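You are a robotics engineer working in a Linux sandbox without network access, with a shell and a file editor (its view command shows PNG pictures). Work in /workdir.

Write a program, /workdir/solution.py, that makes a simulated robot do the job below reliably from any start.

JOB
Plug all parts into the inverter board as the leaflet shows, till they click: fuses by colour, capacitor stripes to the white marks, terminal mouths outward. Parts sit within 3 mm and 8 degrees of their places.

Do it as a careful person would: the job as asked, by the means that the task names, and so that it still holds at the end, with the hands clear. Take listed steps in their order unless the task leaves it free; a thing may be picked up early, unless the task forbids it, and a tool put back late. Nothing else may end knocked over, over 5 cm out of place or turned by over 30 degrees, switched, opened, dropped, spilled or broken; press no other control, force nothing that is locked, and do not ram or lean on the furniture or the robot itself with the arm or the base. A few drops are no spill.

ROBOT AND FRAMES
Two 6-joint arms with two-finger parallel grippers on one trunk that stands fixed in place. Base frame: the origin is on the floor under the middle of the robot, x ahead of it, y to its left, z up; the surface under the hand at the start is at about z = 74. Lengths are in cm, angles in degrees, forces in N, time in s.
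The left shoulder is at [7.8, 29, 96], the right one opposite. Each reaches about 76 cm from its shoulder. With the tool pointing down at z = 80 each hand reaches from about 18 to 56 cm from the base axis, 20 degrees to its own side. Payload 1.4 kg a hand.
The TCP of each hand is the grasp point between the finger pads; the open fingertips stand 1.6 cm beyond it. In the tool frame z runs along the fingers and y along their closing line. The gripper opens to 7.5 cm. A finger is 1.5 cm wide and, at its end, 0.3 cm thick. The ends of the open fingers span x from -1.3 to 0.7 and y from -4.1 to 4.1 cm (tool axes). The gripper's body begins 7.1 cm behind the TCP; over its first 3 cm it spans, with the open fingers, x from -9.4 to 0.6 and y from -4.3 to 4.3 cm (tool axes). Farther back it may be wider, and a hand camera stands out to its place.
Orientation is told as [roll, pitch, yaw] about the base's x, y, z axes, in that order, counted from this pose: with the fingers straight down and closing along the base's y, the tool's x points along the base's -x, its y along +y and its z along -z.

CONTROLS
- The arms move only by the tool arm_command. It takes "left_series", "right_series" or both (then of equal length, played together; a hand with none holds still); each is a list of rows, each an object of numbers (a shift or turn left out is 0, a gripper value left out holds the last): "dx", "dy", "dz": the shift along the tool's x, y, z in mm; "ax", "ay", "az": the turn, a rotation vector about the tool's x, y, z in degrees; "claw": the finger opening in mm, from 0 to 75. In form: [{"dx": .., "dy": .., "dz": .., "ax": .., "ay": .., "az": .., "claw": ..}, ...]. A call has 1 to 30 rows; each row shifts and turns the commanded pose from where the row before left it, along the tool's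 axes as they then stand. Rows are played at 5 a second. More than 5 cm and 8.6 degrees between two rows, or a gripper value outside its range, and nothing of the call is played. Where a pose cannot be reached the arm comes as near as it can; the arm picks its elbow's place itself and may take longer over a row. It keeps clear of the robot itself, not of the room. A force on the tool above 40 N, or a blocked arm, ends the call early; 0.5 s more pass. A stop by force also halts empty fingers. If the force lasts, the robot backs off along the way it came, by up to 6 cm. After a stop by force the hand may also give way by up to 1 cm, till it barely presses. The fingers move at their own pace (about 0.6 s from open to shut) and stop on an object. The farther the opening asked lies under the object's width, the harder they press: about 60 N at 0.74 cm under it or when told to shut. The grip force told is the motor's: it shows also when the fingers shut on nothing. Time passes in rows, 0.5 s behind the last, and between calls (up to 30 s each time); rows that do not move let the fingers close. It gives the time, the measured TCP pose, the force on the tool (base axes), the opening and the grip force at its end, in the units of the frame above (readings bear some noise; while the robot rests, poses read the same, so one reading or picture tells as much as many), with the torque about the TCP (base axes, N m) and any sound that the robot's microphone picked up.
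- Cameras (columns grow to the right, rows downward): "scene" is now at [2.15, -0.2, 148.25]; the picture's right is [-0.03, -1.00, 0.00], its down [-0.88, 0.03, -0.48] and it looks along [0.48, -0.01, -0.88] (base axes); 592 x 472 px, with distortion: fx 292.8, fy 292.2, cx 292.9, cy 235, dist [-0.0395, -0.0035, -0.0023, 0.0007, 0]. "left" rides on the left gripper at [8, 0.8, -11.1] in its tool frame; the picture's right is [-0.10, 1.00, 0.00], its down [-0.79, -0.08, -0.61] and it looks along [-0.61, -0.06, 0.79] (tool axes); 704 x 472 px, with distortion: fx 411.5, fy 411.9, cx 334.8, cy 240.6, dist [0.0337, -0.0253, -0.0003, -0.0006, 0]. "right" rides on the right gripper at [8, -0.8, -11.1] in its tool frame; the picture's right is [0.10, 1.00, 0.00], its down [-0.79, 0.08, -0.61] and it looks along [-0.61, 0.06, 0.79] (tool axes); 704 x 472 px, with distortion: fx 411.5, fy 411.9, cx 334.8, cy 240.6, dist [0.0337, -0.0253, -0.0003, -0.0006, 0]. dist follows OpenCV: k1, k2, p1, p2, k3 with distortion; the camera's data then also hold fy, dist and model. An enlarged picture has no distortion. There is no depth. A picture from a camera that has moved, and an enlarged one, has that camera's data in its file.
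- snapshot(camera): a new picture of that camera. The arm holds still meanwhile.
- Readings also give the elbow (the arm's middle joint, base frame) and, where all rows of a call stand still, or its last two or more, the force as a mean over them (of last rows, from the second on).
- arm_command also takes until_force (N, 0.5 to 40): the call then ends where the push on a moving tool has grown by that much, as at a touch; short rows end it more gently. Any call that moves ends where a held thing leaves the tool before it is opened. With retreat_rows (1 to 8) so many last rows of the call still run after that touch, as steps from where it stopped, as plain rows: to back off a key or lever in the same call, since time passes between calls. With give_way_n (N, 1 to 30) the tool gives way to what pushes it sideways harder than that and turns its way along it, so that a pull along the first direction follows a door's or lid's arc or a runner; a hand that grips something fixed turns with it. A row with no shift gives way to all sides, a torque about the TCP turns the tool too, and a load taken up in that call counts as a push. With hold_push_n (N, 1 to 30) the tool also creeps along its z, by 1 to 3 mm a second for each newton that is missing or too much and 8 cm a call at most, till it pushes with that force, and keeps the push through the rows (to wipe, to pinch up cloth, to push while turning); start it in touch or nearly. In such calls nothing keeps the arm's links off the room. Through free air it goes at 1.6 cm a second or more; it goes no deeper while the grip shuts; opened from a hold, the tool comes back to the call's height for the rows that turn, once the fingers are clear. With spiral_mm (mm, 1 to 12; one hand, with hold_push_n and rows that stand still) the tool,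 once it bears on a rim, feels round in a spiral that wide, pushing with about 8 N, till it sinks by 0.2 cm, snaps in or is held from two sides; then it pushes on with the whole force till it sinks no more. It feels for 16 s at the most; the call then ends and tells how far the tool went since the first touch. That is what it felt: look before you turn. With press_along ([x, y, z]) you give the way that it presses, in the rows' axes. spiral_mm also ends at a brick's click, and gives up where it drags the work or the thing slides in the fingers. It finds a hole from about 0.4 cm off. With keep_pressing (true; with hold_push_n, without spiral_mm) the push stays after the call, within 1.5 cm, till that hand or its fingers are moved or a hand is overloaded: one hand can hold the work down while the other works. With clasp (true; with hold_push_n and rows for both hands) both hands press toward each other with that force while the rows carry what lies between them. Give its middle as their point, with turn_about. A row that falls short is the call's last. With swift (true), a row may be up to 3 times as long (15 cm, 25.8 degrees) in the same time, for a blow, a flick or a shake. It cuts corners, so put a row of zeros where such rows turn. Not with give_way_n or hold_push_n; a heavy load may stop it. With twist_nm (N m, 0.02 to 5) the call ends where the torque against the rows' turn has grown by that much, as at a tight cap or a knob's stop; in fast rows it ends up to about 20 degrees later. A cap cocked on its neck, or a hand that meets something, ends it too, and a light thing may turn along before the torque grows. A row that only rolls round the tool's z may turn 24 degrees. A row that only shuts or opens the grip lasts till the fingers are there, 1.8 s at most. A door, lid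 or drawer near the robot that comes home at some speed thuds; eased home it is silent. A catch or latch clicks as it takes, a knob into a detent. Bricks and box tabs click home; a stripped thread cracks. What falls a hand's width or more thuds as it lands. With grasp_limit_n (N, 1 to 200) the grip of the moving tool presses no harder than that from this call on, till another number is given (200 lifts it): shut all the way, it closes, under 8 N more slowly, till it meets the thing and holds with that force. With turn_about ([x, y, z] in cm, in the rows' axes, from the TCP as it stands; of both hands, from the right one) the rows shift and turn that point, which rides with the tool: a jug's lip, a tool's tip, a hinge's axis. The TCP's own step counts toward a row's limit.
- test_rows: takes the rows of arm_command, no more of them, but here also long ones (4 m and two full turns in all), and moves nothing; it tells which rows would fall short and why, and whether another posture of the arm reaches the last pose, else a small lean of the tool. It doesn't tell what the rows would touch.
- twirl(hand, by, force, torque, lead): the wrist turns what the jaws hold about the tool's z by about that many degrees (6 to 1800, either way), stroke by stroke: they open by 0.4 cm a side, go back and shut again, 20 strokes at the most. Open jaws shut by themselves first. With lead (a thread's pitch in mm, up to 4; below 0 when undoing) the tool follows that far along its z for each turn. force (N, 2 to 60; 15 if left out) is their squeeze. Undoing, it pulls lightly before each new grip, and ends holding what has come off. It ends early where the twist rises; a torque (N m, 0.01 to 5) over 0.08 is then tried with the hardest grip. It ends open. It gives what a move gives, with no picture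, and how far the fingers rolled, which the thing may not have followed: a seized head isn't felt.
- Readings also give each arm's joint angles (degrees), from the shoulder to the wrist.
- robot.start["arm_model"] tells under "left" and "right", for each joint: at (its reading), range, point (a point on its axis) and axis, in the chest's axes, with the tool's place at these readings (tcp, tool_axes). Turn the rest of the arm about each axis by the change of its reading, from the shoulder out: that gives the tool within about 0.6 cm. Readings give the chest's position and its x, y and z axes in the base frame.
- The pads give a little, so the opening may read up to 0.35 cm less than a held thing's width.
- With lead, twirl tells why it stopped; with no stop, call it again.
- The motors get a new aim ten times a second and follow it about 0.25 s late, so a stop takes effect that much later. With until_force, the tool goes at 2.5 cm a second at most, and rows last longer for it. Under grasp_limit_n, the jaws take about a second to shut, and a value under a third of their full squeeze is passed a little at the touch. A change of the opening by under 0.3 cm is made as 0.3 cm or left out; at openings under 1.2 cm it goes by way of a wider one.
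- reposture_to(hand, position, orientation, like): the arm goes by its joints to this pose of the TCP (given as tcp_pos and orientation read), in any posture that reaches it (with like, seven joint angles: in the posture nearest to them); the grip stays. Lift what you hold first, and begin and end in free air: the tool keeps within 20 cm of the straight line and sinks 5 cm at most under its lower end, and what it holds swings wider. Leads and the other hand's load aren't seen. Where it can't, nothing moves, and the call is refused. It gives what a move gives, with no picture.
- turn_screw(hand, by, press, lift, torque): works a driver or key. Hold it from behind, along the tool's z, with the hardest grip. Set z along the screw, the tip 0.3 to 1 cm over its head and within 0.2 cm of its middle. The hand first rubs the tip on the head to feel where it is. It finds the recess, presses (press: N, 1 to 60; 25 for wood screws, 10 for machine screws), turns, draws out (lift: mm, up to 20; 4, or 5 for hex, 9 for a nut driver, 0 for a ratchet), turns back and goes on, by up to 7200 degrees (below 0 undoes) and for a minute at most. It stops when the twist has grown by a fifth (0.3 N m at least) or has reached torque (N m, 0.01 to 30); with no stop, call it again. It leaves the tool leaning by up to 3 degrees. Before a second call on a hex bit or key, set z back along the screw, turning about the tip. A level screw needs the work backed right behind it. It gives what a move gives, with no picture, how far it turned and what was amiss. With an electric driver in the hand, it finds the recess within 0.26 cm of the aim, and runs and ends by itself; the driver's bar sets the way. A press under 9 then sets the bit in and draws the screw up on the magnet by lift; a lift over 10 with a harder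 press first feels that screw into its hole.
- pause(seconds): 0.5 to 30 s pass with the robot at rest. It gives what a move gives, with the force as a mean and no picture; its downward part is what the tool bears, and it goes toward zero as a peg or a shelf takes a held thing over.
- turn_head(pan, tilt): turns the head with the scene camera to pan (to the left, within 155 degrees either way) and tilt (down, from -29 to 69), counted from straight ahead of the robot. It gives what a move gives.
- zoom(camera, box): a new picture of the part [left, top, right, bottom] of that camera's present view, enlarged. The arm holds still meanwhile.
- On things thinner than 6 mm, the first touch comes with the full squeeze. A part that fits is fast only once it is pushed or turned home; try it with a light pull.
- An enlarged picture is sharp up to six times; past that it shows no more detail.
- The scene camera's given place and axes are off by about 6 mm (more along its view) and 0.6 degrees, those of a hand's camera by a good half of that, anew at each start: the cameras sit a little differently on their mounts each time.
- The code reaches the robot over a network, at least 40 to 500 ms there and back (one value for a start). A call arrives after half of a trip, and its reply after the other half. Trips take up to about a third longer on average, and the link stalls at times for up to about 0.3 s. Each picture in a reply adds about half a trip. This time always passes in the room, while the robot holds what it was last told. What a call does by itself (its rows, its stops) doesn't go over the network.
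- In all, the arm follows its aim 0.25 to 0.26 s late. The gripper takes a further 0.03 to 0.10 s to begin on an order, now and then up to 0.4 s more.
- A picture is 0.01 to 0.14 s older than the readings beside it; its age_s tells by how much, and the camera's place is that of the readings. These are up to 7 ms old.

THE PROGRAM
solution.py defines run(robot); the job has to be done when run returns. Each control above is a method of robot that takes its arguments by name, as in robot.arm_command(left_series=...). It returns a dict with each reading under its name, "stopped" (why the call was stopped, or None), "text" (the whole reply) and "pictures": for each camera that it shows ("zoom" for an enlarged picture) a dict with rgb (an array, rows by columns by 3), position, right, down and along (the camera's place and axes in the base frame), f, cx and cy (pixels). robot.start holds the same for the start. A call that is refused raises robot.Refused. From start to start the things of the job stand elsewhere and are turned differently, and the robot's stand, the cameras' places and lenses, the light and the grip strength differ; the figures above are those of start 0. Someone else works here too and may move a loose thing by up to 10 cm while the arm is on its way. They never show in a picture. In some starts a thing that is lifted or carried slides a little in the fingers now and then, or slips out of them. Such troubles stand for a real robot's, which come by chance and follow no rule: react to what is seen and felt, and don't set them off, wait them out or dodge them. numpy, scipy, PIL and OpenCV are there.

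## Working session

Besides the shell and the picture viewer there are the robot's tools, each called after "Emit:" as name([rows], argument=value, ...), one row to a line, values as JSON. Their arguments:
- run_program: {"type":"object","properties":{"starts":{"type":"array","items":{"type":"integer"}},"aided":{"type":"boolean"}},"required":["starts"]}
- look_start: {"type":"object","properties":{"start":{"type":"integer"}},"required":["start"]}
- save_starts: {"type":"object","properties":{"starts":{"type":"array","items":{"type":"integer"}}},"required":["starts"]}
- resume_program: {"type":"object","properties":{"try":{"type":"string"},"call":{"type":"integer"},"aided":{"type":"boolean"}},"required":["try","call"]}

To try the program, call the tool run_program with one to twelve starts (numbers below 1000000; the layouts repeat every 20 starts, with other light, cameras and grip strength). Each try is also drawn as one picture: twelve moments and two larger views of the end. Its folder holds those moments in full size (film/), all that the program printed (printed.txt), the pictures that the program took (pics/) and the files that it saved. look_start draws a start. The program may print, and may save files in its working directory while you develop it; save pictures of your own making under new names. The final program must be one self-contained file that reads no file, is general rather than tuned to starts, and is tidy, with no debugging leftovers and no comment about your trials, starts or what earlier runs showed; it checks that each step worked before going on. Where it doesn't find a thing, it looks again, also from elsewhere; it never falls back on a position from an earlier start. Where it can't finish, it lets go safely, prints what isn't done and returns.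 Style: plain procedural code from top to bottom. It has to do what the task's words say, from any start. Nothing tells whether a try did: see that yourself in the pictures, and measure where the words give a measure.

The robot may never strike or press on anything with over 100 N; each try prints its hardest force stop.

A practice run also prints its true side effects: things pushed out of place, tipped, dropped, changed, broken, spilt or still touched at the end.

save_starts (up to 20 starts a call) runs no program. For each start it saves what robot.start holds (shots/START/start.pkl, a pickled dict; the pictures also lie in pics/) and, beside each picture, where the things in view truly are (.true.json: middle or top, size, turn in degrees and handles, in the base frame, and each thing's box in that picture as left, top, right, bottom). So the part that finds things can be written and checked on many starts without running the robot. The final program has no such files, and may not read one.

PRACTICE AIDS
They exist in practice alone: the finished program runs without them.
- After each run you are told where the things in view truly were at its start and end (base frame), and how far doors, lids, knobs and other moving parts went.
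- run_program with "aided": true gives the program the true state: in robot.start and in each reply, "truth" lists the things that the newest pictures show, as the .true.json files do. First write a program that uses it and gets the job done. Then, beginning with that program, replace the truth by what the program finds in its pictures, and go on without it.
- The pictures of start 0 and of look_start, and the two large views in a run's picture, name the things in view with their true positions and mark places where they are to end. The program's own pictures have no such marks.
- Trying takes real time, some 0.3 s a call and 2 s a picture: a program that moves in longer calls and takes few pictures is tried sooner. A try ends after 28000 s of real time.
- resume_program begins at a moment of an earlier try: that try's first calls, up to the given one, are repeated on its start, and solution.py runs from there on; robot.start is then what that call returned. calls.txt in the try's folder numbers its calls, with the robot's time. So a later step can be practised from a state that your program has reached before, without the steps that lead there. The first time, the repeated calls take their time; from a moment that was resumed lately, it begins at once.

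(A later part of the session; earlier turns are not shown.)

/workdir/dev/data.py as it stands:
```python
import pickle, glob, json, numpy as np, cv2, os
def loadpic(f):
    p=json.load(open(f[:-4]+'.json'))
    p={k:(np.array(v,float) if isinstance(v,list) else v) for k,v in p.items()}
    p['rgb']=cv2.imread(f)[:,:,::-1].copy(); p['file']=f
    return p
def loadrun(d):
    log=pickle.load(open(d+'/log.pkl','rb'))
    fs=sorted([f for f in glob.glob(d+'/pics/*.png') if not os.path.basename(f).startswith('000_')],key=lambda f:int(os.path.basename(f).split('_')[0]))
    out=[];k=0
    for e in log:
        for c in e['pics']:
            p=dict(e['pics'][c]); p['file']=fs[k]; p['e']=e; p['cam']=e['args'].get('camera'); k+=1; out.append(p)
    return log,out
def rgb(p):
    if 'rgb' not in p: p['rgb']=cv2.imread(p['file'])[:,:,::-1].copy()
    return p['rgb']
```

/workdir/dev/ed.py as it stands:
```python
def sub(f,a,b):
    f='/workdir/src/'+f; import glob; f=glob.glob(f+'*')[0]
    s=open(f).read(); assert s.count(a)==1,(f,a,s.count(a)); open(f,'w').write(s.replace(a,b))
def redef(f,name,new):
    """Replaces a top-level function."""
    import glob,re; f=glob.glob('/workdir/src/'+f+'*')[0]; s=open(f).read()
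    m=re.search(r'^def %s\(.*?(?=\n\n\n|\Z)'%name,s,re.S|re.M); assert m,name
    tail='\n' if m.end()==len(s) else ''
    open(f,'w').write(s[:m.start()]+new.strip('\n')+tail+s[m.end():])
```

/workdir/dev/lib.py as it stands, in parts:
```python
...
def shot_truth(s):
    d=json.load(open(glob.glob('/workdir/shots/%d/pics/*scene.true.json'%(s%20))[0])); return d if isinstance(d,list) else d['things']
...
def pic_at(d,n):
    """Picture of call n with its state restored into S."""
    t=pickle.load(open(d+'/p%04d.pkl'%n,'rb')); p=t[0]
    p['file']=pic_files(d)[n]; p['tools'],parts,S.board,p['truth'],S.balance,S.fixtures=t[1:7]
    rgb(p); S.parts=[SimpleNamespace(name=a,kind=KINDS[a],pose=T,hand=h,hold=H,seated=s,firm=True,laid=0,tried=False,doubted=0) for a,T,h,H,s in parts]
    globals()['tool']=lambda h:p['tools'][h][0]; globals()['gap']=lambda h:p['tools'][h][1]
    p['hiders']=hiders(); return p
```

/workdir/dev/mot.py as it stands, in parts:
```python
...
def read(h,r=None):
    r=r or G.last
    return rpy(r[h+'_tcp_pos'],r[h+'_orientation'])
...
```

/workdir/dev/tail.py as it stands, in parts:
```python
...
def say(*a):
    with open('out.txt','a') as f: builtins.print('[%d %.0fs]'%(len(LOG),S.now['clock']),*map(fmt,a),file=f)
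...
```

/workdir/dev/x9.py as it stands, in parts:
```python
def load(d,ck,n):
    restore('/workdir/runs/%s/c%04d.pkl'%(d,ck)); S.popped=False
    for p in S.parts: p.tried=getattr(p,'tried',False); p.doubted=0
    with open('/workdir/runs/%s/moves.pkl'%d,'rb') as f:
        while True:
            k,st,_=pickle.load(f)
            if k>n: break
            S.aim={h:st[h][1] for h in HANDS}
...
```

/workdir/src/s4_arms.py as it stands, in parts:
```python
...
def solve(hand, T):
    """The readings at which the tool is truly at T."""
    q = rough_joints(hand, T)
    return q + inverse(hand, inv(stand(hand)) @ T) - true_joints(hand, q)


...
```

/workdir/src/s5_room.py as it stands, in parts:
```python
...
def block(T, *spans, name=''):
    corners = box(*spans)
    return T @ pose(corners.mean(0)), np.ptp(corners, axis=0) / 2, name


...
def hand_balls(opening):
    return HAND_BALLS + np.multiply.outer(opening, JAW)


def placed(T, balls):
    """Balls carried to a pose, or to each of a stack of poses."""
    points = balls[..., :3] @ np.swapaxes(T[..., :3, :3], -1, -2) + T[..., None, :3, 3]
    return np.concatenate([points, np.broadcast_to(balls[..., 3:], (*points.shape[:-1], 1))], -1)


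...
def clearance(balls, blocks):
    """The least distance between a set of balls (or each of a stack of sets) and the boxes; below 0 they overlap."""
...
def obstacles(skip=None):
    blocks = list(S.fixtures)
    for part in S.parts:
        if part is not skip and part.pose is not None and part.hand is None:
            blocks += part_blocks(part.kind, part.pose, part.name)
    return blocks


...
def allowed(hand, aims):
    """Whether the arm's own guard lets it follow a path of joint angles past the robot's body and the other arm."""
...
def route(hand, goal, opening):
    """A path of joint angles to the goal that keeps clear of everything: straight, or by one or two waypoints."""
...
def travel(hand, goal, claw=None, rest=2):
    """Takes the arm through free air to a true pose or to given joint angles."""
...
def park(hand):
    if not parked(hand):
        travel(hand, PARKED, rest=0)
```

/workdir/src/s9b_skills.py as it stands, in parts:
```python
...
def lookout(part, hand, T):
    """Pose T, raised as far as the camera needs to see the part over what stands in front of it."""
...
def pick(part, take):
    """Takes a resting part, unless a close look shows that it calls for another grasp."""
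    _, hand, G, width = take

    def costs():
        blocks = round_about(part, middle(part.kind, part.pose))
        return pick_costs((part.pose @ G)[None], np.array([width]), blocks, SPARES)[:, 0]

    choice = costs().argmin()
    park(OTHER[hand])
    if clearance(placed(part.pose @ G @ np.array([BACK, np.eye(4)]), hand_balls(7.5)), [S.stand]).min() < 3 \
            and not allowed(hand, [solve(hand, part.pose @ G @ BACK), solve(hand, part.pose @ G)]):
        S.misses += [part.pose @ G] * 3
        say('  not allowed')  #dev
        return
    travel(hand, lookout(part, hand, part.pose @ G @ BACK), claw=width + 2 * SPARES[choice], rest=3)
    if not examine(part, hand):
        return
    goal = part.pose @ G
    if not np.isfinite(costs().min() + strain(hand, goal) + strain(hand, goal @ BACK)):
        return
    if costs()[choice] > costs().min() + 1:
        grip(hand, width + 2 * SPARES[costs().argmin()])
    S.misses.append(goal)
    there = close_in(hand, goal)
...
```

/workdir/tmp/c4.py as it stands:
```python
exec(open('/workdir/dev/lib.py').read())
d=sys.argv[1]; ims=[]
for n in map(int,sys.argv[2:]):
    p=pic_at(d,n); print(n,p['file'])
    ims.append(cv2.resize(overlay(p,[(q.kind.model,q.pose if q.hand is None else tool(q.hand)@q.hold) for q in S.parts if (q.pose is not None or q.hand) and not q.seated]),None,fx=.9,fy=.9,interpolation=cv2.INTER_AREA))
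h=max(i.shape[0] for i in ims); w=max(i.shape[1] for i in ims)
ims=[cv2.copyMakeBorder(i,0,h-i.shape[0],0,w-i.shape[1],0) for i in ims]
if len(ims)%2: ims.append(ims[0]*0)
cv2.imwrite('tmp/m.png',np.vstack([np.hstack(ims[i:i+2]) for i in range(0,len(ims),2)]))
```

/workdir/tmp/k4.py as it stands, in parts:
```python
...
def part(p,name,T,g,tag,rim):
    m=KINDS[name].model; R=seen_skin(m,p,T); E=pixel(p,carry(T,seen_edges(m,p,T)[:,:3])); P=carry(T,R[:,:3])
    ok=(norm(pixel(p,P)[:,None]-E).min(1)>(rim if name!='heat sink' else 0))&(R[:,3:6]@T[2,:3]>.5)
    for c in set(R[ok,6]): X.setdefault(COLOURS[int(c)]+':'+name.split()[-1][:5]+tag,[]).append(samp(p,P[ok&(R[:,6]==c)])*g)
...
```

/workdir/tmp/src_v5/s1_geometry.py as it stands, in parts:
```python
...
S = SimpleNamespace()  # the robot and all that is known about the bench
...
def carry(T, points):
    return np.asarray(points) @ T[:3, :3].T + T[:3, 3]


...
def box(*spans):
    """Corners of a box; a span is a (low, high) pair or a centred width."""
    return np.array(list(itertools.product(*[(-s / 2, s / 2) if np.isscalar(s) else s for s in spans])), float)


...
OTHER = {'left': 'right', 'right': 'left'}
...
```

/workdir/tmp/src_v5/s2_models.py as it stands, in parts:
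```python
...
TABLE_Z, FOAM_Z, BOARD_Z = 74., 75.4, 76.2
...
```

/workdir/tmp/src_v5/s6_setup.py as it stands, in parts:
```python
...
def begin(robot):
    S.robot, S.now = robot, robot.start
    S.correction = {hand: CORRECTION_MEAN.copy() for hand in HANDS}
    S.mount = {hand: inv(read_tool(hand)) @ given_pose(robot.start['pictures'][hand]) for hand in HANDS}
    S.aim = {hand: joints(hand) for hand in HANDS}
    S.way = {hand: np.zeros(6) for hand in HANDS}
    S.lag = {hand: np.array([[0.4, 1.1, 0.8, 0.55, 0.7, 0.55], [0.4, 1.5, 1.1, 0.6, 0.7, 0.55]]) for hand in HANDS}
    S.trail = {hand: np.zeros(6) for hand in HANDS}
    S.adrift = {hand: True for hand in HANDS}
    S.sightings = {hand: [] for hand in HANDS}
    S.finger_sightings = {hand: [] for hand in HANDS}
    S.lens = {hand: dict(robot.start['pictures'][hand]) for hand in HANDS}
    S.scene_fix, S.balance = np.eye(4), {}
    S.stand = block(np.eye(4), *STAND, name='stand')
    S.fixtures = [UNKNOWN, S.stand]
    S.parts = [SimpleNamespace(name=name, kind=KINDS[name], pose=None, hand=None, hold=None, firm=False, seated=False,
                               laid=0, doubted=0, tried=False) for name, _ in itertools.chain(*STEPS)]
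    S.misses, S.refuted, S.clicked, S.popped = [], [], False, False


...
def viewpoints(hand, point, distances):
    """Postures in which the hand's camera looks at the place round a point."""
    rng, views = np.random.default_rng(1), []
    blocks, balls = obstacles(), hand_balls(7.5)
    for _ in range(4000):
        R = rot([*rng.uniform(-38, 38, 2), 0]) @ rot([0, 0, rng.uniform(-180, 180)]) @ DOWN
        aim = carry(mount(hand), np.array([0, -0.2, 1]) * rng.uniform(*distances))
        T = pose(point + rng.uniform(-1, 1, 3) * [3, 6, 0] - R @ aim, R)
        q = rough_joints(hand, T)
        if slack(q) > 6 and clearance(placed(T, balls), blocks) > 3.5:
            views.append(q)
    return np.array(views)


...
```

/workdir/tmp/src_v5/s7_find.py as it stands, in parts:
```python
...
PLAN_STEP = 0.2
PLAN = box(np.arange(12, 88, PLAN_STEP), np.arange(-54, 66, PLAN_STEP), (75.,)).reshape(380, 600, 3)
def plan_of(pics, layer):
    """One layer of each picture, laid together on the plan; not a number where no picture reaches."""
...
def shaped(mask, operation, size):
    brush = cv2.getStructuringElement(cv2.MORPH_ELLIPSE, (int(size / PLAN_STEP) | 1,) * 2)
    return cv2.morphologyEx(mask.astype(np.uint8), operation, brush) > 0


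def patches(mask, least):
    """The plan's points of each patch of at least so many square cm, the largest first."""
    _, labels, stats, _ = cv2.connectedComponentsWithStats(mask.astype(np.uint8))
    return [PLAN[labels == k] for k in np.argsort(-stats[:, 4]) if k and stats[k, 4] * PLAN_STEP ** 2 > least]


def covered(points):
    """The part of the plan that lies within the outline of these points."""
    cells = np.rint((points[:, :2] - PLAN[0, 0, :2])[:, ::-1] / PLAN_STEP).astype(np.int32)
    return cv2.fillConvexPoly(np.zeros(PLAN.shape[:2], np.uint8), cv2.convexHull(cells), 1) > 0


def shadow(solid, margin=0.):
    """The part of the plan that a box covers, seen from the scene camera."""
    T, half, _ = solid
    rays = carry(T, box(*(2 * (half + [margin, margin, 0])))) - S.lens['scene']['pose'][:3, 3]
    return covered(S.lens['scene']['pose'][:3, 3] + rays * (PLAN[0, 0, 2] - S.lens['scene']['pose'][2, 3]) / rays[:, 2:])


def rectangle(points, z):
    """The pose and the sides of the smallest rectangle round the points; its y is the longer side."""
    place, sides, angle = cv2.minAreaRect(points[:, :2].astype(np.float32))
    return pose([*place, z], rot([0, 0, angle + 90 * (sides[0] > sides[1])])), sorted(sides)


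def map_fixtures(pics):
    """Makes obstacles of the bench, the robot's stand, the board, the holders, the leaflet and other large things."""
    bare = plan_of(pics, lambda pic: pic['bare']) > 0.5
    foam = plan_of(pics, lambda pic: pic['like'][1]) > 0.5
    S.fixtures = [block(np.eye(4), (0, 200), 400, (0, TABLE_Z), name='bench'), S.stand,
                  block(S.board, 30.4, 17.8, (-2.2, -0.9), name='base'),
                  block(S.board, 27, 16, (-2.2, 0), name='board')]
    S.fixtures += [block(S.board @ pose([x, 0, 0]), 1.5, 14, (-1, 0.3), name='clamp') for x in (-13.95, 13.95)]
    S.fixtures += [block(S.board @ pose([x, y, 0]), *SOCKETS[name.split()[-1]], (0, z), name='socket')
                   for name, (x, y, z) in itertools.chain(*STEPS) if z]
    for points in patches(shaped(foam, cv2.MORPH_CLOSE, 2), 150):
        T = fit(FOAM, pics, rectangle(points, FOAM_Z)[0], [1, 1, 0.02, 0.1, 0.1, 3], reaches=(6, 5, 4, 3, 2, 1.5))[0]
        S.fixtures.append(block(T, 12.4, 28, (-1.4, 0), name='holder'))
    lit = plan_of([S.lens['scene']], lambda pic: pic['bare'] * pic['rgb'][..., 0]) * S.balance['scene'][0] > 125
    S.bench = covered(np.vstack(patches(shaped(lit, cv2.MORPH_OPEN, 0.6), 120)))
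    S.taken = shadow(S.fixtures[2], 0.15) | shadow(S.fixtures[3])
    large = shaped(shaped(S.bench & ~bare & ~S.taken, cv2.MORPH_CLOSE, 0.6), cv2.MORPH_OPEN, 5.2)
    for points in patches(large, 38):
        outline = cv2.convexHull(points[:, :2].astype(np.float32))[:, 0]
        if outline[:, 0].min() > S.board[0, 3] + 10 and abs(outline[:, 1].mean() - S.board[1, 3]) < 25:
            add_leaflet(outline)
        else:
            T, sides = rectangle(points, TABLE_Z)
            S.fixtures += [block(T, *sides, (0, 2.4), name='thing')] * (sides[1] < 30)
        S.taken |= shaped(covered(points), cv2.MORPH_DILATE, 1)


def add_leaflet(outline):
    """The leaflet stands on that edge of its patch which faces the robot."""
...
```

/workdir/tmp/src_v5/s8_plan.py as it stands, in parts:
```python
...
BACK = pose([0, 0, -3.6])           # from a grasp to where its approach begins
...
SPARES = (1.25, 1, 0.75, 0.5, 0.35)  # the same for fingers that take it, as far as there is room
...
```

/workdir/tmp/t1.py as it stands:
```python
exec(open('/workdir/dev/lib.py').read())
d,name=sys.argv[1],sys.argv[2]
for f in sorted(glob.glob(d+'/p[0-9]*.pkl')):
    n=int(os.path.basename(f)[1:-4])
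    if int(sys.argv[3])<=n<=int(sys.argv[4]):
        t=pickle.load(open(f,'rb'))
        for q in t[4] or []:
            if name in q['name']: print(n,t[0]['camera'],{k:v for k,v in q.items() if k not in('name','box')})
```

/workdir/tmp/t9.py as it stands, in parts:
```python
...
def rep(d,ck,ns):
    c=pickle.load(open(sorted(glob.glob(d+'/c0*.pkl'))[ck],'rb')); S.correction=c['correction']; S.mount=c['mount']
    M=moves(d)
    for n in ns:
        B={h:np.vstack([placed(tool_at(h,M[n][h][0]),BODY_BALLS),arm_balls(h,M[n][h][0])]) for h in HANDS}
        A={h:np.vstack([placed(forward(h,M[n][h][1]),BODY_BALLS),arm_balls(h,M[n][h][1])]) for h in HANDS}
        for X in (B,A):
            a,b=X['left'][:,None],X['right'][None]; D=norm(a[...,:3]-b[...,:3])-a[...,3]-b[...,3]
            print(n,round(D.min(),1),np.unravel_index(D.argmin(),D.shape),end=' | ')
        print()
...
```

```bash
cd /workdir && export OMP_NUM_THREADS=1 && python3 - <<'E'
import sys; sys.path.insert(0,'/workdir/dev')
from ed import *
sub('s6',"    S.scene_fix, S.balance = np.eye(4), {}\n","    S.scene_fix, S.balance, S.random = np.eye(4), {}, np.random.default_rng(0)\n")
sub('s9b',"""    choice = costs().argmin()
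    park(OTHER[hand])
    if clearance(placed(part.pose @ G @ np.array([BACK, np.eye(4)]), hand_balls(7.5)), [S.stand]).min() < 3 \\
            and not allowed(hand, [solve(hand, part.pose @ G @ BACK), solve(hand, part.pose @ G)]):
        S.misses += [part.pose @ G] * 3
        say('  not allowed')  #dev
        return
    travel(hand, lookout(part, hand, part.pose @ G @ BACK), claw=width + 2 * SPARES[choice], rest=3)
""","""    choice, goal = costs().argmin(), part.pose @ G
    opening = width + 2 * SPARES[choice]
    park(OTHER[hand])
    if clearance(placed(np.array([goal, goal @ BACK]), hand_balls(7.5)), [S.stand]).min() < 3 \\
            and not allowed(hand, route(hand, solve(hand, goal @ BACK), opening) + [solve(hand, goal)]):
        S.misses += [goal] * 3
        say('  not allowed')  #dev
        return
    travel(hand, lookout(part, hand, goal @ BACK), claw=opening, rest=3)
""")
sub('s6',"    rng, views = np.random.default_rng(1), []\n    blocks, balls = obstacles(), hand_balls(7.5)\n","    blocks, balls, views = obstacles(), hand_balls(7.5), []\n")
f='/workdir/src/s6_setup.py'; s=open(f).read().replace('rng.uniform','S.random.uniform'); open(f,'w').write(s)
E
grep -n "rng" src/s6*; awk '/=====/{n++} n==11' runs/032_start18/out.txt | grep -v "held\|moved" | cut -c1-220 | head -16; python3 tmp/t1.py runs/032_start18 tray 0 600 | awk '{k=$2 $3 $4 $5; if(k!=p) print; p=k}' | head; grep -h "thing\|fixtures" runs/032_start18/out.txt | head -3
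```

```text
17:    S.scene_fix, S.balance, S.random = np.eye(4), {}, np.random.default_rng(0)
[461 968s] ===== green fuse True took 98 real 1540
[461 968s] FETCH yellow fuse left cost 4.23 at [26 33 74] lean 2.91 w 2.90
[463 975s]   text: left hand would fall short: row 2 (row 2: the arm would meet the robot's body; short by 7.1 cm and 107.0 degrees; another posture of the arm reaches the last pose)
[463 975s]   not allowed
[463 975s] FETCH yellow fuse left cost 5.67 at [26 33 74] lean 22.91 w 2.90
[464 975s]   text: every row is in reach
[467 984s]   examine yellow fuse 0.83 [0.14 -.00 -.25 .33 -.18 .98]
[469 989s]   half way [0.08 .06 .05 -.13 -.10 -.00] F=[-1  1  3] open 5.39
[470 990s]   close_in [0.84 -.46 -.70 1.40 2.28 .80] F=[-3  4 12]
[471 992s]   close_in [0.80 -.46 -.65 1.50 2.17 .74] F=[-2  3 12]
[471 992s]   gripped 5.38 of 2.90
[473 995s] TROUBLE the grip on the yellow fuse missed
[474 996s] FETCH yellow fuse left cost 6.54 at [26 34 74] lean 17.45 w 2.90
[475 996s]   text: every row is in reach
[477 1000s]   examine yellow fuse 0.99 [0.02 .04 -.06 1.25 .12 -.18]
[478 1003s]   half way [0.09 .10 -.04 -.13 -.11 .31] F=[0 0 3] open 5.39
6 scene {'centre': [29.5, 44.0, 75.1], 'size': [12.0, 20.0, 2.2], 'yaw': -90.0, 'tilt': 0, 'foot_top_z': [74.0, 76.2]}
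67 left {'centre': [29.5, 44.0, 75.1], 'size': [12.0, 20.0, 2.2], 'yaw': -90.0, 'tilt': 0, 'foot_top_z': [74.0, 76.2]}
162 scene {'centre': [29.5, 44.0, 75.1], 'size': [12.0, 20.0, 2.2], 'yaw': -90.0, 'tilt': 0, 'foot_top_z': [74.0, 76.2]}
164 left {'centre': [29.5, 44.0, 75.1], 'size': [12.0, 20.0, 2.2], 'yaw': -90.0, 'tilt': 0, 'foot_top_z': [74.0, 76.2]}
230 scene {'centre': [29.5, 44.0, 75.1], 'size': [12.0, 20.0, 2.2], 'yaw': -90.0, 'tilt': 0, 'foot_top_z': [74.0, 76.2]}
396 left {'centre': [29.5, 44.0, 75.1], 'size': [12.0, 20.0, 2.2], 'yaw': -90.0, 'tilt': 0, 'foot_top_z': [74.0, 76.2]}
451 right {'centre': [29.5, 44.0, 75.1], 'size': [12.0, 20.0, 2.2], 'yaw': -90.0, 'tilt': 0, 'foot_top_z': [74.0, 76.2]}
452 left {'centre': [29.5, 44.0, 75.1], 'size': [12.0, 20.0, 2.2], 'yaw': -90.0, 'tilt': 0, 'foot_top_z': [74.0, 76.2]}
456 right {'centre': [29.5, 44.0, 75.1], 'size': [12.0, 20.0, 2.2], 'yaw': -90.0, 'tilt': 0, 'foot_top_z': [74.0, 76.2]}
457 left {'centre': [29.5, 44.0, 75.1], 'size': [12.0, 20.0, 2.2], 'yaw': -90.0, 'tilt': 0, 'foot_top_z': [74.0, 76.2]}
```

```bash
cd /workdir && export OMP_NUM_THREADS=1 && cat > tmp/t10.py <<'E'
exec(open('/workdir/dev/lib.py').read())
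for d in sys.argv[1:]:
    c=pickle.load(open(sorted(glob.glob(d+'/c0*.pkl'))[0],'rb'))
    print(d[5:],[(tuple(np.round(T[:2,3])),tuple(np.round(2*h[:2]))) for T,h,n in c['fixtures'] if n=='thing'].__repr__().replace('np.float64','').replace('(','').replace('),',''), 'tray',[t['centre'][:2] for t in shot_truth(int(d.split('start')[1])) if t['name']=='tray'])
E
python3 tmp/t10.py runs/032_* runs/031_*; ls runs/032_start18/o04[67]*; python3 tmp/c4.py runs/032_start18 467 477
```

```text
032_start11 [36.0 34.0) 13.0 21.0)) 29.0 46.0) 6.0 9.0)))] tray []
032_start12 [35.0 39.0) 13.0 21.0)) 29.0 51.0) 6.0 9.0)))] tray [[34.5, 39.0]]
032_start15 [] tray [[34.5, 44.0]]
032_start16 [32.0 50.0) 13.0 16.0)))] tray [[29.5, 49.0]]
032_start17 [35.0 39.0) 13.0 21.0)))] tray []
032_start18 [] tray []
032_start19 [40.0 44.0) 13.0 21.0)))] tray []
031_start1 [35.0 50.0) 13.0 21.0)) 31.0 61.0) 10.0 24.0)) 55.0 62.0) 7.0 21.0)))] tray []
031_start13 [29.0 44.0) 13.0 21.0)))] tray []
031_start3 [36.0 45.0) 13.0 21.0)))] tray []
031_start7 [39.0 40.0) 13.0 21.0)))] tray []
runs/032_start18/o0467_examine.jpg
runs/032_start18/o0477_examine.jpg
467 runs/032_start18/pics/515_left.png
477 runs/032_start18/pics/525_left.png
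```

View /workdir/tmp/m.png

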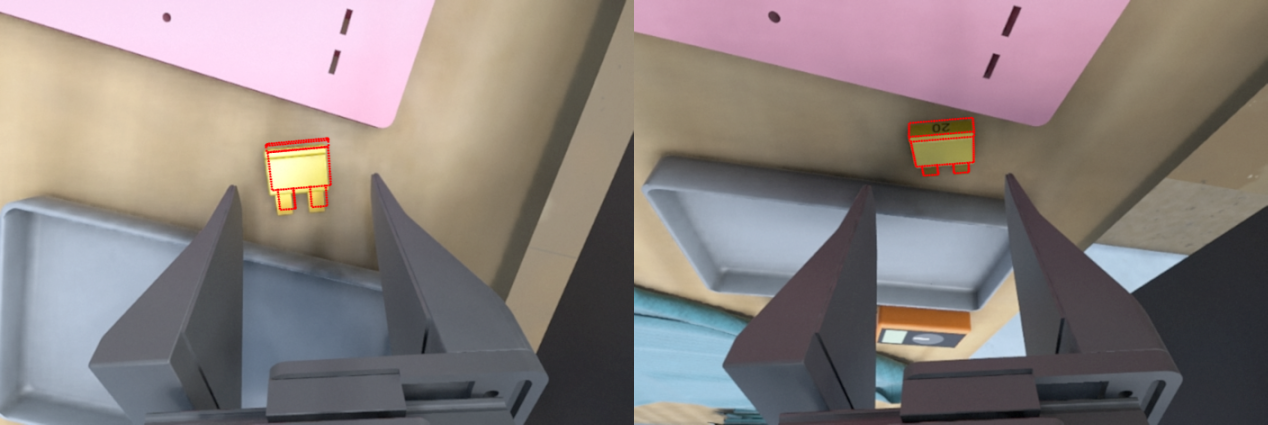

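```bash
cd /workdir && export OMP_NUM_THREADS=1 && sed -n '40,70p' dev/lib.py && cat > tmp/t11.py <<'E'
exec(open('/workdir/dev/lib.py').read())
ims=[]
for d in sys.argv[1:]:
    c=pickle.load(open(sorted(glob.glob(d+'/c0*.pkl'))[0],'rb')); n0=int(sorted(glob.glob(d+'/c0*.pkl'))[0][-8:-4])
    ns=[int(f[-8:-4]) for f in sorted(glob.glob(d+'/p0*.pkl'))]; ns=[n for n in ns if n<=n0]
    P=[pic_at(d,n) for n in ns]; k=max(i for i,p in enumerate(P) if p['camera']=='scene' and p['f']<400)
    pics=P[k+1:k+5]; S.lens={'scene':P[k]}; S.stand=c['stand']; S.board=c['board']; S.balance=c['balance']
    map_fixtures(pics)
    rgb=np.dstack([np.nan_to_num(plan_of(pics,lambda p:p['rgb'][...,ch].astype(np.float32))) for ch in (2,1,0)]).astype(np.uint8)
    bare=plan_of(pics, lambda pic: pic['bare']) > 0.5
    im=rgb.copy()
    large = shaped(shaped(S.bench & ~bare & ~(shadow(S.fixtures[2], 0.15) | shadow(S.fixtures[3])), cv2.MORPH_CLOSE, 0.6), cv2.MORPH_OPEN, 5.2)
    for m,col in ((S.bench,(255,0,0)),(large,(0,0,255)),(S.taken,(0,255,0))):
        cs,_=cv2.findContours(m.astype(np.uint8),cv2.RETR_LIST,cv2.CHAIN_APPROX_NONE); cv2.drawContours(im,cs,-1,col,1)
    for T,h,n in S.fixtures:
        if n=='thing':
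            pts=carry(T,box(2*h[0],2*h[1],(0,)))[[0,1,3,2]]; cv2.polylines(im,[np.rint((pts[:,:2]-PLAN[0,0,:2])[:,::-1]/PLAN_STEP).astype(np.int32)],True,(0,255,255),1)
    ims.append(im[::-1,::-1])
ims+=[ims[0]*0]*(len(ims)%2)
cv2.imwrite('tmp/m.png',np.vstack([np.hstack(ims[i:i+2]) for i in range(0,len(ims),2)]))
E
python3 tmp/t11.py runs/032_start15 runs/032_start18 runs/032_start16 runs/031_start1
```

```text
            j=js[k]
            if 'position' in j and norm(np.array(j['position'])-p['position'])<.006 and norm(np.array(j['along'])-p['along'])<2e-3 and abs(j.get('f',j.get('fx',0))-p['f'])<1 and abs(j['cx']-p['cx'])<1 and abs(j['cy']-p['cy'])<1:
                out[int(os.path.basename(f)[1:-4])]=fs[k]; i=k+1; break
    return out
def pic_at(d,n):
    """Picture of call n with its state restored into S."""
    t=pickle.load(open(d+'/p%04d.pkl'%n,'rb')); p=t[0]
    p['file']=pic_files(d)[n]; p['tools'],parts,S.board,p['truth'],S.balance,S.fixtures=t[1:7]
    rgb(p); S.parts=[SimpleNamespace(name=a,kind=KINDS[a],pose=T,hand=h,hold=H,seated=s,firm=True,laid=0,tried=False,doubted=0) for a,T,h,H,s in parts]
    globals()['tool']=lambda h:p['tools'][h][0]; globals()['gap']=lambda h:p['tools'][h][1]
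    p['hiders']=hiders(); return pTraceback (most recent call last):
  File "/workdir/tmp/t11.py", line 6, in <module>
    P=[pic_at(d,n) for n in ns]; k=max(i for i,p in enumerate(P) if p['camera']=='scene' and p['f']<400)
       ~~~~~~^^^^^
  File "<string>", line 48, in pic_at
TypeError: 'numpy.ndarray' object is not callable
```

View /workdir/tmp/m.png

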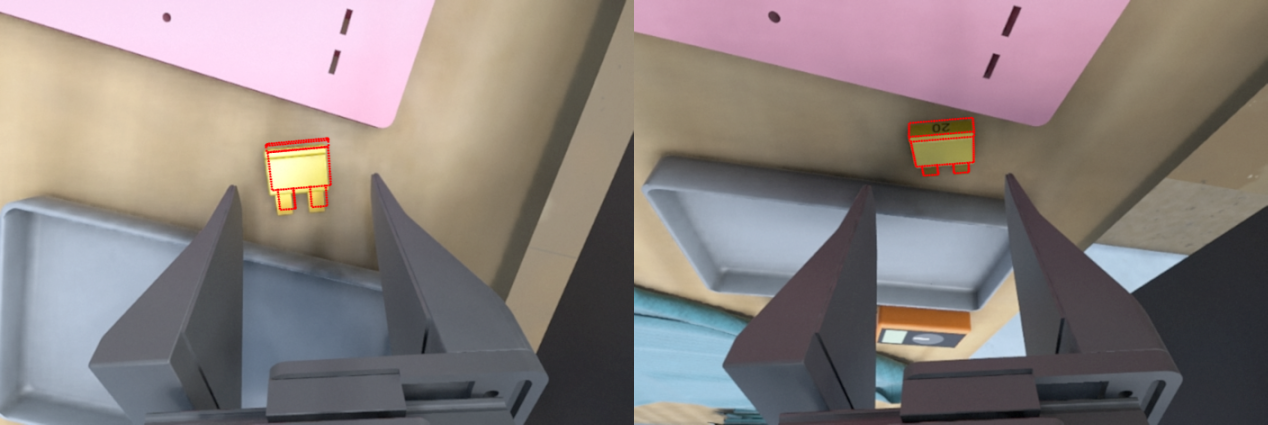

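```bash
cd /workdir && export OMP_NUM_THREADS=1 && rm -f tmp/m.png; sed -i 's/    rgb=np.dstack/    RGB=np.dstack/; s/im=rgb.copy/im=RGB.copy/' tmp/t11.py && python3 tmp/t11.py runs/032_start15 runs/032_start18 runs/032_start16 runs/031_start1
```

```text
(no output)
```

View /workdir/tmp/m.png

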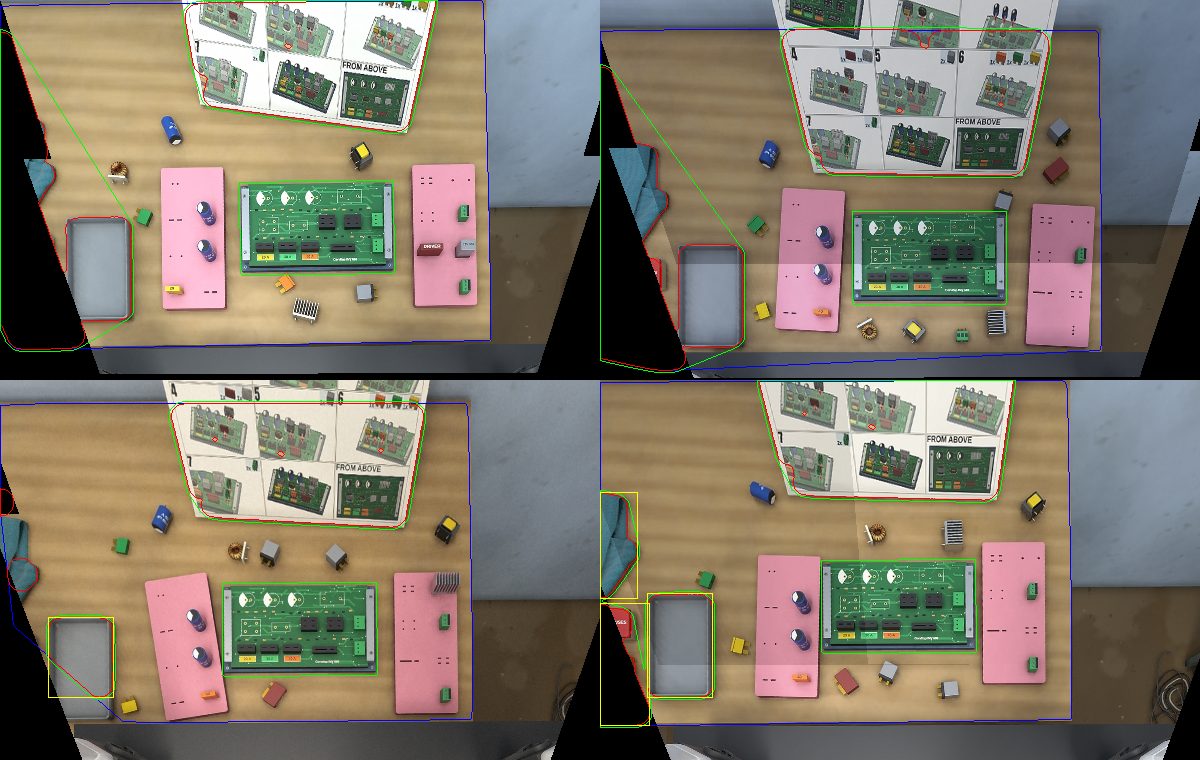

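```bash
cd /workdir && export OMP_NUM_THREADS=1 && rm -f tmp/m.png && python3 - <<'E'
import sys; sys.path.insert(0,'/workdir/dev')
from ed import *
sub('s7',"""    bare = plan_of(pics, lambda pic: pic['bare']) > 0.5
""","""    occupied = plan_of(pics, lambda pic: pic['bare']) < 0.5
""")
sub('s7',"""    S.bench = covered(np.vstack(patches(shaped(lit, cv2.MORPH_OPEN, 0.6), 120)))
""","""    T, sides = rectangle(np.vstack(patches(shaped(lit, cv2.MORPH_OPEN, 0.6), 120)), TABLE_Z)
    S.bench = covered(carry(T, box(*sides, (0,))))
""")
sub('s7',"S.bench & ~bare & ~S.taken, cv2.MORPH_CLOSE","S.bench & occupied & ~S.taken, cv2.MORPH_CLOSE")
sub('s7',"""            add_leaflet(outline)
        else:
            T, sides = rectangle(points, TABLE_Z)
            S.fixtures += [block(T, *sides, (0, 2.4), name='thing')] * (sides[1] < 30)
        S.taken |= shaped(covered(points), cv2.MORPH_DILATE, 1)
""","""            add_leaflet(outline)
            S.taken |= shaped(covered(points), cv2.MORPH_DILATE, 1)
            continue
        for band in np.array_split(points, int(np.ptp(points[:, 0]) / 12) + 1):
            T, sides = rectangle(band, TABLE_Z)
            S.fixtures.append(block(T, *sides, (0, 2.4), name='thing'))
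            S.taken |= shaped(covered(band), cv2.MORPH_DILATE, 1)
""")
E
sed -i 's/^cv2.imwrite.*/cv2.imwrite("tmp\/m.png",cv2.resize(np.vstack([np.hstack(ims[i:i+3]) for i in range(0,len(ims),3)]),None,fx=.75,fy=.75,interpolation=cv2.INTER_AREA))/; s/^ims+=.*/ims+=[ims[0]*0]*(-len(ims)%3)/; s/(S.bench,(255,0,0)),(large,(0,0,255)),/(S.bench,(255,0,0)),/' tmp/t11.py; python3 tmp/t11.py runs/032_* runs/031_* runs/028_start6
```

```text
(no output)
```

View /workdir/tmp/m.png

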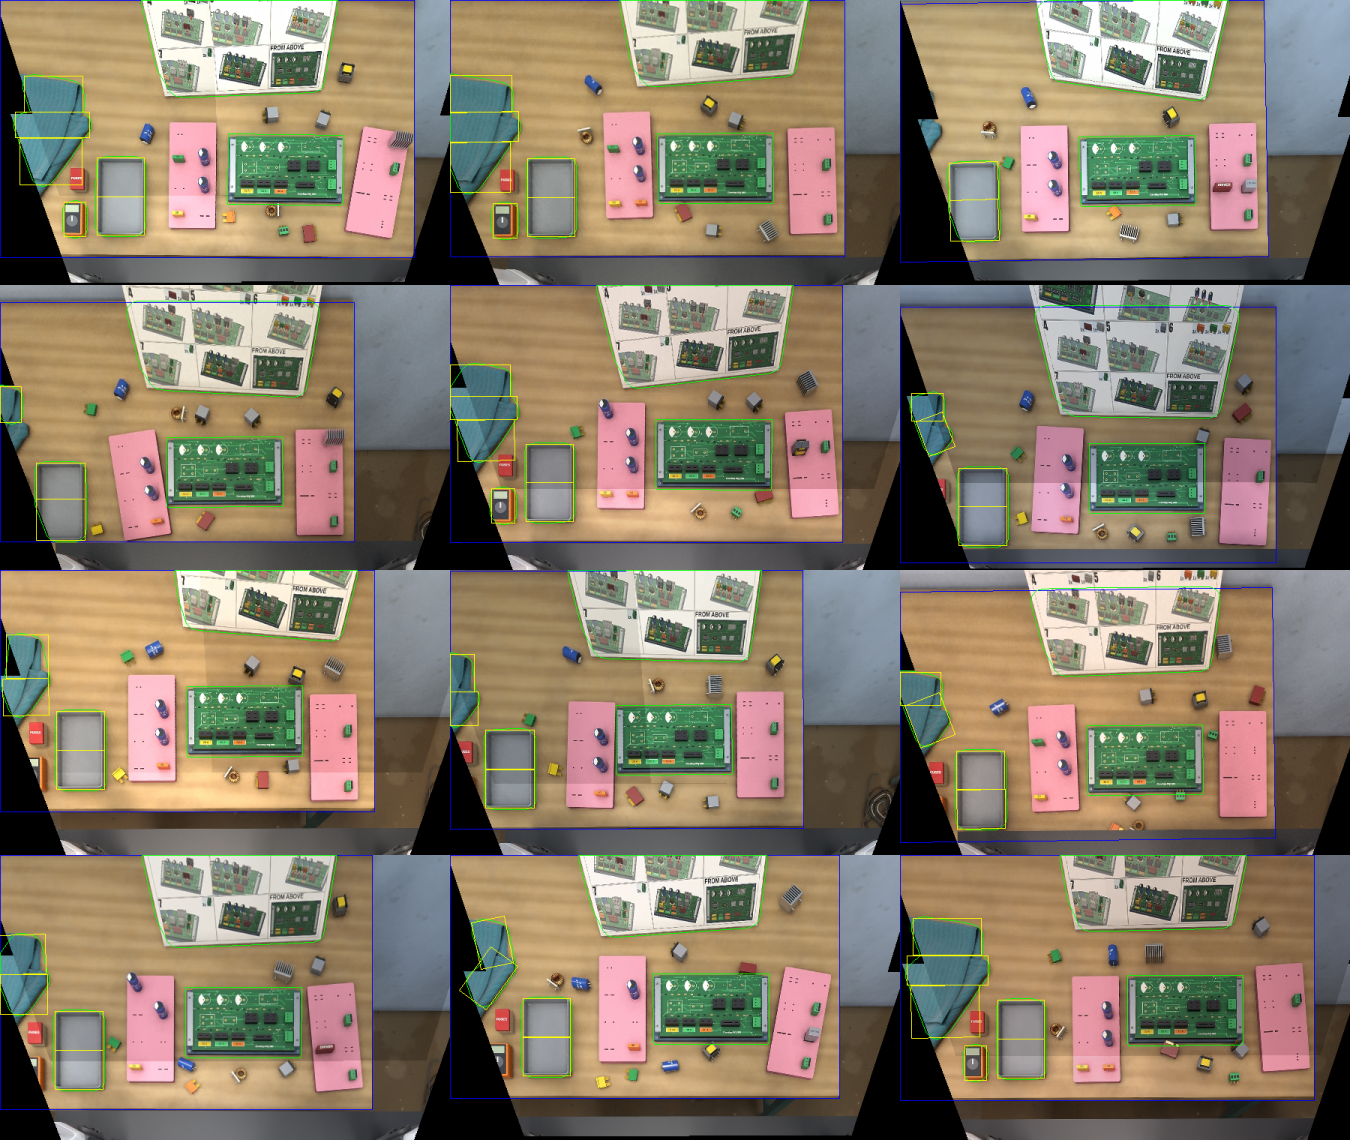

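```bash
cd /workdir && awk '/=====/{n++} n==0' runs/032_start11/out.txt | grep "ABOVE\|LAND\|PRESS\|OPTIONS\|TROUBLE\|FETCH\|taken\|lay at" | sed 's/seat \[.*\] lean/lean/; s/ watched//' | cut -c1-150; grep -n "def choke_shape" -A14 src/s2_models.py; grep -n "'choke'" src/s2_models.py
```

```text
[66 124s] FETCH choke left cost 13.41 at [32 -6.71 75] lean 0.00 w 4.24
[73 208s] OPTIONS choke left direct 12.05 handover 5.11 limit 12.05
[80 231s]   taken 3.09 of 3.40 F=[ 4 -1  1] giver moved [-.03 -.05 -.01]
[84 240s] OPTIONS choke right direct 1.76 handover None limit 12.05
[87 249s]  ABOVE 0 aim [-.00 -.00] place [0.26 -.02 1.46 .06 -.37 .18] lean 19.75 False
[96 264s]  LAND place [-.05 .07 .78 .05 .08 .47] pin 0.73 F=[-5 -3  7]
[98 266s]  PRESS 12 place [-.02 .09 .88 -.41 .06 .26] F=[ 1  1 17] False
[100 270s] OPTIONS choke right direct 1.86 handover None limit 12.05
[105 284s]  ABOVE 0 aim [-.00 -.00] place [0.10 .43 1.57 -1.04 -.13 .02] lean 20.23 True
[107 290s]  LAND place [-.11 .03 .78 -2.24 .24 .47] pin 0.73 F=[-3 -2  7]
[110 292s]  PRESS 12 place [-.14 .07 .89 -2.59 .27 .34] F=[ 1  2 18] False
[115 299s]  ABOVE 1 aim [0.06 -.03] place [0.05 -.30 1.44 -1.37 .22 .23] lean 21.46 True
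[119 307s]  LAND place [-.10 .04 .80 -.53 -.08 .15] pin 0.73 F=[-2 -2  9]
[122 309s]  PRESS 12 place [0.13 .20 .91 -.19 -.14 -.04] F=[-1 -1 18] False
[127 316s]  ABOVE 2 aim [0.00 -.11] place [-.05 -.28 1.14 -.89 -.02 .11] lean 22.42 True
[132 327s]  LAND place [-.02 -.12 .78 -.71 -.06 -.04] pin 0.73 F=[-4 -2  8]
[135 329s]  PRESS 12 place [-.04 -.19 .88 -.70 -.24 .07] F=[ 1  1 19] False
[140 336s]  ABOVE 3 aim [0.02 -.03] place [0.04 -.15 1.53 -.45 -.14 .06] lean 23.41 True
[145 346s]  LAND place [-.07 -.08 .79 -.60 .00 .10] pin 0.73 F=[-3 -2  9]
[148 348s]  PRESS 12 place [-.16 -.03 .91 -.55 .02 .14] F=[-2 -1 18] False
[153 355s]  ABOVE 4 aim [0.12 -.02] place [0.05 -.19 1.45 -.26 -.03 .09] lean 23.86 True
[156 362s]  LAND place [0.13 -.07 .76 -.20 -.35 -.03] pin 0.73 F=[-2 -1  8]
[159 364s]  PRESS 12 place [0.06 .04 .90 .25 -.27 -.08] F=[ 0  1 18] False
[164 371s]  ABOVE 5 aim [0.07 -.03] place [0.04 .00 1.48 -.03 .10 .02] lean 24.13 True
[167 378s]  LAND place [0.05 -.04 .76 -.22 -.27 .07] pin 0.73 F=[-1 -1  8]
[170 380s]  PRESS 12 place [0.16 .05 .89 -.23 -.32 -.06] F=[ 0  2 19] False
[175 387s]  ABOVE 6 aim [0.01 -.10] place [0.08 -.15 1.37 -.21 -.23 .04] lean 24.38 True
[179 396s]  LAND place [-.10 -.05 .79 -.34 .23 .19] pin 0.73 F=[-2 -1  8]
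[182 398s]  PRESS 12 place [-.16 -.05 .92 -.53 .07 .17] F=[ 0  1 17] False
[187 405s]  ABOVE 7 aim [0.08 -.05] place [0.11 -.15 1.36 -.09 -.08 .03] lean 24.92 True
[197 421s]  LAND place [0.04 -.13 .80 -.26 -.19 .09] pin 0.73 F=[-4 -2  9]
[200 423s]  PRESS 12 place [0.03 -.10 .90 .21 -.30 .10] F=[-2 -1 17] False
[205 430s]  ABOVE 8 aim [0.06 .03] place [0.06 .06 1.41 .08 -.15 -.10] lean 24.67 True
[207 436s]  LAND place [0.02 .04 .77 -.18 -.18 -.13] pin 0.73 F=[-2 -2  9]
[210 438s]  PRESS 12 place [0.03 .11 .91 .29 -.03 -.11] F=[-2  0 18] False
[212 443s] TROUBLE the choke does not find its holes
[213 445s]   lay at [29 -3.60 76] up [0.00 .00 1.00] lean 24.71
[218 462s] FETCH choke right cost 0.41 at [29 -3.60 76] lean 0.00 w 3.40
[221 465s] FETCH choke left cost 3.07 at [27 -2.07 75] lean 1.16 w 3.40
[229 488s] OPTIONS choke left direct 15.05 handover 2.70 limit 15.05
[237 509s]   taken 1.41 of 1.50 F=[-2 -5  1] giver moved [0.01 -.02 -.05]
[241 516s] OPTIONS choke right direct 0.43 handover None limit 15.05
[246 532s]  ABOVE 0 aim [-.00 -.00] place [0.05 .27 1.91 .49 .61 .10] lean 0.73 True
[251 542s]  LAND place [-.10 -.07 .51 -.74 .63 .16] pin 0.73 F=[-5 -4  6]
[252 544s]  PRESS 12 snap F=[ 2  2 15]
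128:def choke_shape():
129-    tube = np.radians([-90, -54, -18, 18, 54, 90])
130-    ring = rod(zip(1.05 + 0.55 * np.cos(tube), 0.66 * np.sin(tube)), 18)[:, [0, 2, 1]] + [0, 0, 1.95]
131-    return [(box(3.4, 1.53, (0, 0.39)), 'white', 1), (ring, 'copper', 0.35)] + pins(pairs(1.1, 0), 0.73)
132-
133-
134-def kind(shape, colour, size, pin, flat=1, ways=2, faces=None):
135-    """A kind of part. Its frame lies in the middle of the face that sits on the board, z up, x as on the board.
136-
137-    size: the body; pin: length of the pins; flat: the axis that points up when it lies; ways: 2 if a half turn about z
138-    leaves it alike; faces: the boxes within which fingers that close along x or along y find a hold.
139-    """
140-    whole = (size[0], size[1], (0, size[2]))
141-    return SimpleNamespace(model=build(shape), colour=colour, size=np.array(size), pin=pin, flat=flat, ways=ways,
142-                           faces=[box(*face) for face in faces or (whole, whole)])
146:    'choke': kind(choke_shape(), 'copper', (3.4, 1.56, 3.5), 0.73, faces=((3.4, 1.5, (0, 2.3)), (2.6, 1.5, (0, 3.3)))),
162:    [('choke', (-3.6, -0.2, 0)), ('transformer', (-9.5, -0.2, 0))],
177:    frames = {'choke': (3.55, 1.76, 1.1, 0), 'transformer': (3.75, 3.15, 1.1, 0.8), 'heat sink': (4.76, 2.57, 1.6, 0)}
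```

```bash
cd /workdir && export OMP_NUM_THREADS=1; cat tmp/t1.py; python3 tmp/t1.py runs/032_start11 choke 60 260 | sed "s/'foot_top_z.*//; s/'//g" | awk 'NR%2==0' | cut -c1-130 | head -40; ls runs/032_start11 | grep -v "^[cop][0-9]"
```

```text
exec(open('/workdir/dev/lib.py').read())
d,name=sys.argv[1],sys.argv[2]
for f in sorted(glob.glob(d+'/p[0-9]*.pkl')):
    n=int(os.path.basename(f)[1:-4])
    if int(sys.argv[3])<=n<=int(sys.argv[4]):
        t=pickle.load(open(f,'rb'))
        for q in t[4] or []:
            if name in q['name']: print(n,t[0]['camera'],{k:v for k,v in q.items() if k not in('name','box')})
61 scene {centre: [31.5, -6.5, 74.8], size: [3.4, 1.6, 4.2], yaw: -178.0, tilt: 91, 
63 scene {centre: [31.5, -6.5, 74.8], size: [3.4, 1.6, 4.2], yaw: -178.0, tilt: 91, 
65 scene {centre: [31.5, -6.5, 74.8], size: [3.4, 1.6, 4.2], yaw: -178.0, tilt: 91, 
68 left {centre: [31.5, -6.5, 74.8], size: [3.4, 1.6, 4.2], yaw: -178.0, tilt: 91, 
75 left {centre: [36.0, -6.6, 85.5], size: [3.4, 1.6, 4.2], yaw: 15.0, tilt: 34, 
84 right {centre: [35.7, -6.2, 85.5], size: [3.4, 1.6, 4.2], yaw: 23.0, tilt: 32, 
98 right {centre: [42.9, -5.8, 78.4], size: [3.4, 1.6, 4.2], yaw: -94.0, tilt: 8, 
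105 left {centre: [42.8, -5.9, 79.1], size: [3.4, 1.6, 4.2], yaw: -94.0, tilt: 8, 
110 left {centre: [42.4, -5.7, 78.4], size: [3.4, 1.6, 4.2], yaw: -93.0, tilt: 10, 
115 left {centre: [42.0, -5.9, 78.9], size: [3.4, 1.6, 4.2], yaw: -93.0, tilt: 9, 
122 left {centre: [42.5, -6.0, 78.4], size: [3.4, 1.6, 4.2], yaw: -93.0, tilt: 8, 
127 left {centre: [42.0, -5.8, 78.7], size: [3.4, 1.6, 4.2], yaw: -93.0, tilt: 8, 
135 left {centre: [42.1, -5.8, 78.4], size: [3.4, 1.6, 4.2], yaw: -93.0, tilt: 8, 
140 left {centre: [42.1, -5.8, 79.1], size: [3.4, 1.6, 4.2], yaw: -93.0, tilt: 8, 
148 left {centre: [42.3, -5.7, 78.4], size: [3.4, 1.6, 4.2], yaw: -93.0, tilt: 8, 
153 left {centre: [42.1, -5.9, 79.0], size: [3.4, 1.6, 4.2], yaw: -93.0, tilt: 8, 
159 left {centre: [42.3, -5.9, 78.4], size: [3.4, 1.6, 4.2], yaw: -93.0, tilt: 8, 
164 left {centre: [42.3, -5.9, 79.0], size: [3.4, 1.6, 4.2], yaw: -93.0, tilt: 8, 
170 left {centre: [42.3, -6.0, 78.4], size: [3.4, 1.6, 4.2], yaw: -93.0, tilt: 8, 
175 left {centre: [42.1, -5.9, 78.9], size: [3.4, 1.6, 4.2], yaw: -92.0, tilt: 8, 
182 left {centre: [42.2, -5.7, 78.4], size: [3.4, 1.6, 4.2], yaw: -92.0, tilt: 9, 
187 left {centre: [42.1, -5.9, 78.9], size: [3.4, 1.6, 4.2], yaw: -92.0, tilt: 8, 
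200 left {centre: [42.2, -5.8, 78.4], size: [3.4, 1.6, 4.2], yaw: -92.0, tilt: 8, 
205 left {centre: [42.3, -5.9, 78.9], size: [3.4, 1.6, 4.2], yaw: -92.0, tilt: 9, 
210 left {centre: [42.4, -5.8, 78.4], size: [3.4, 1.6, 4.2], yaw: -92.0, tilt: 9, 
224 left {centre: [27.2, -1.9, 74.8], size: [3.4, 1.6, 4.2], yaw: 33.0, tilt: 91, 
231 left {centre: [35.0, 6.8, 85.9], size: [3.4, 1.6, 4.2], yaw: 154.0, tilt: 43, 
241 right {centre: [35.1, 6.9, 86.0], size: [3.4, 1.6, 4.2], yaw: 154.0, tilt: 43, 
246 left {centre: [42.5, -6.0, 79.5], size: [3.4, 1.6, 4.2], yaw: 90.0, tilt: 1, 
calls.txt
film
film.png
moves.pkl
out.txt
pics
printed.txt
solution.py
```

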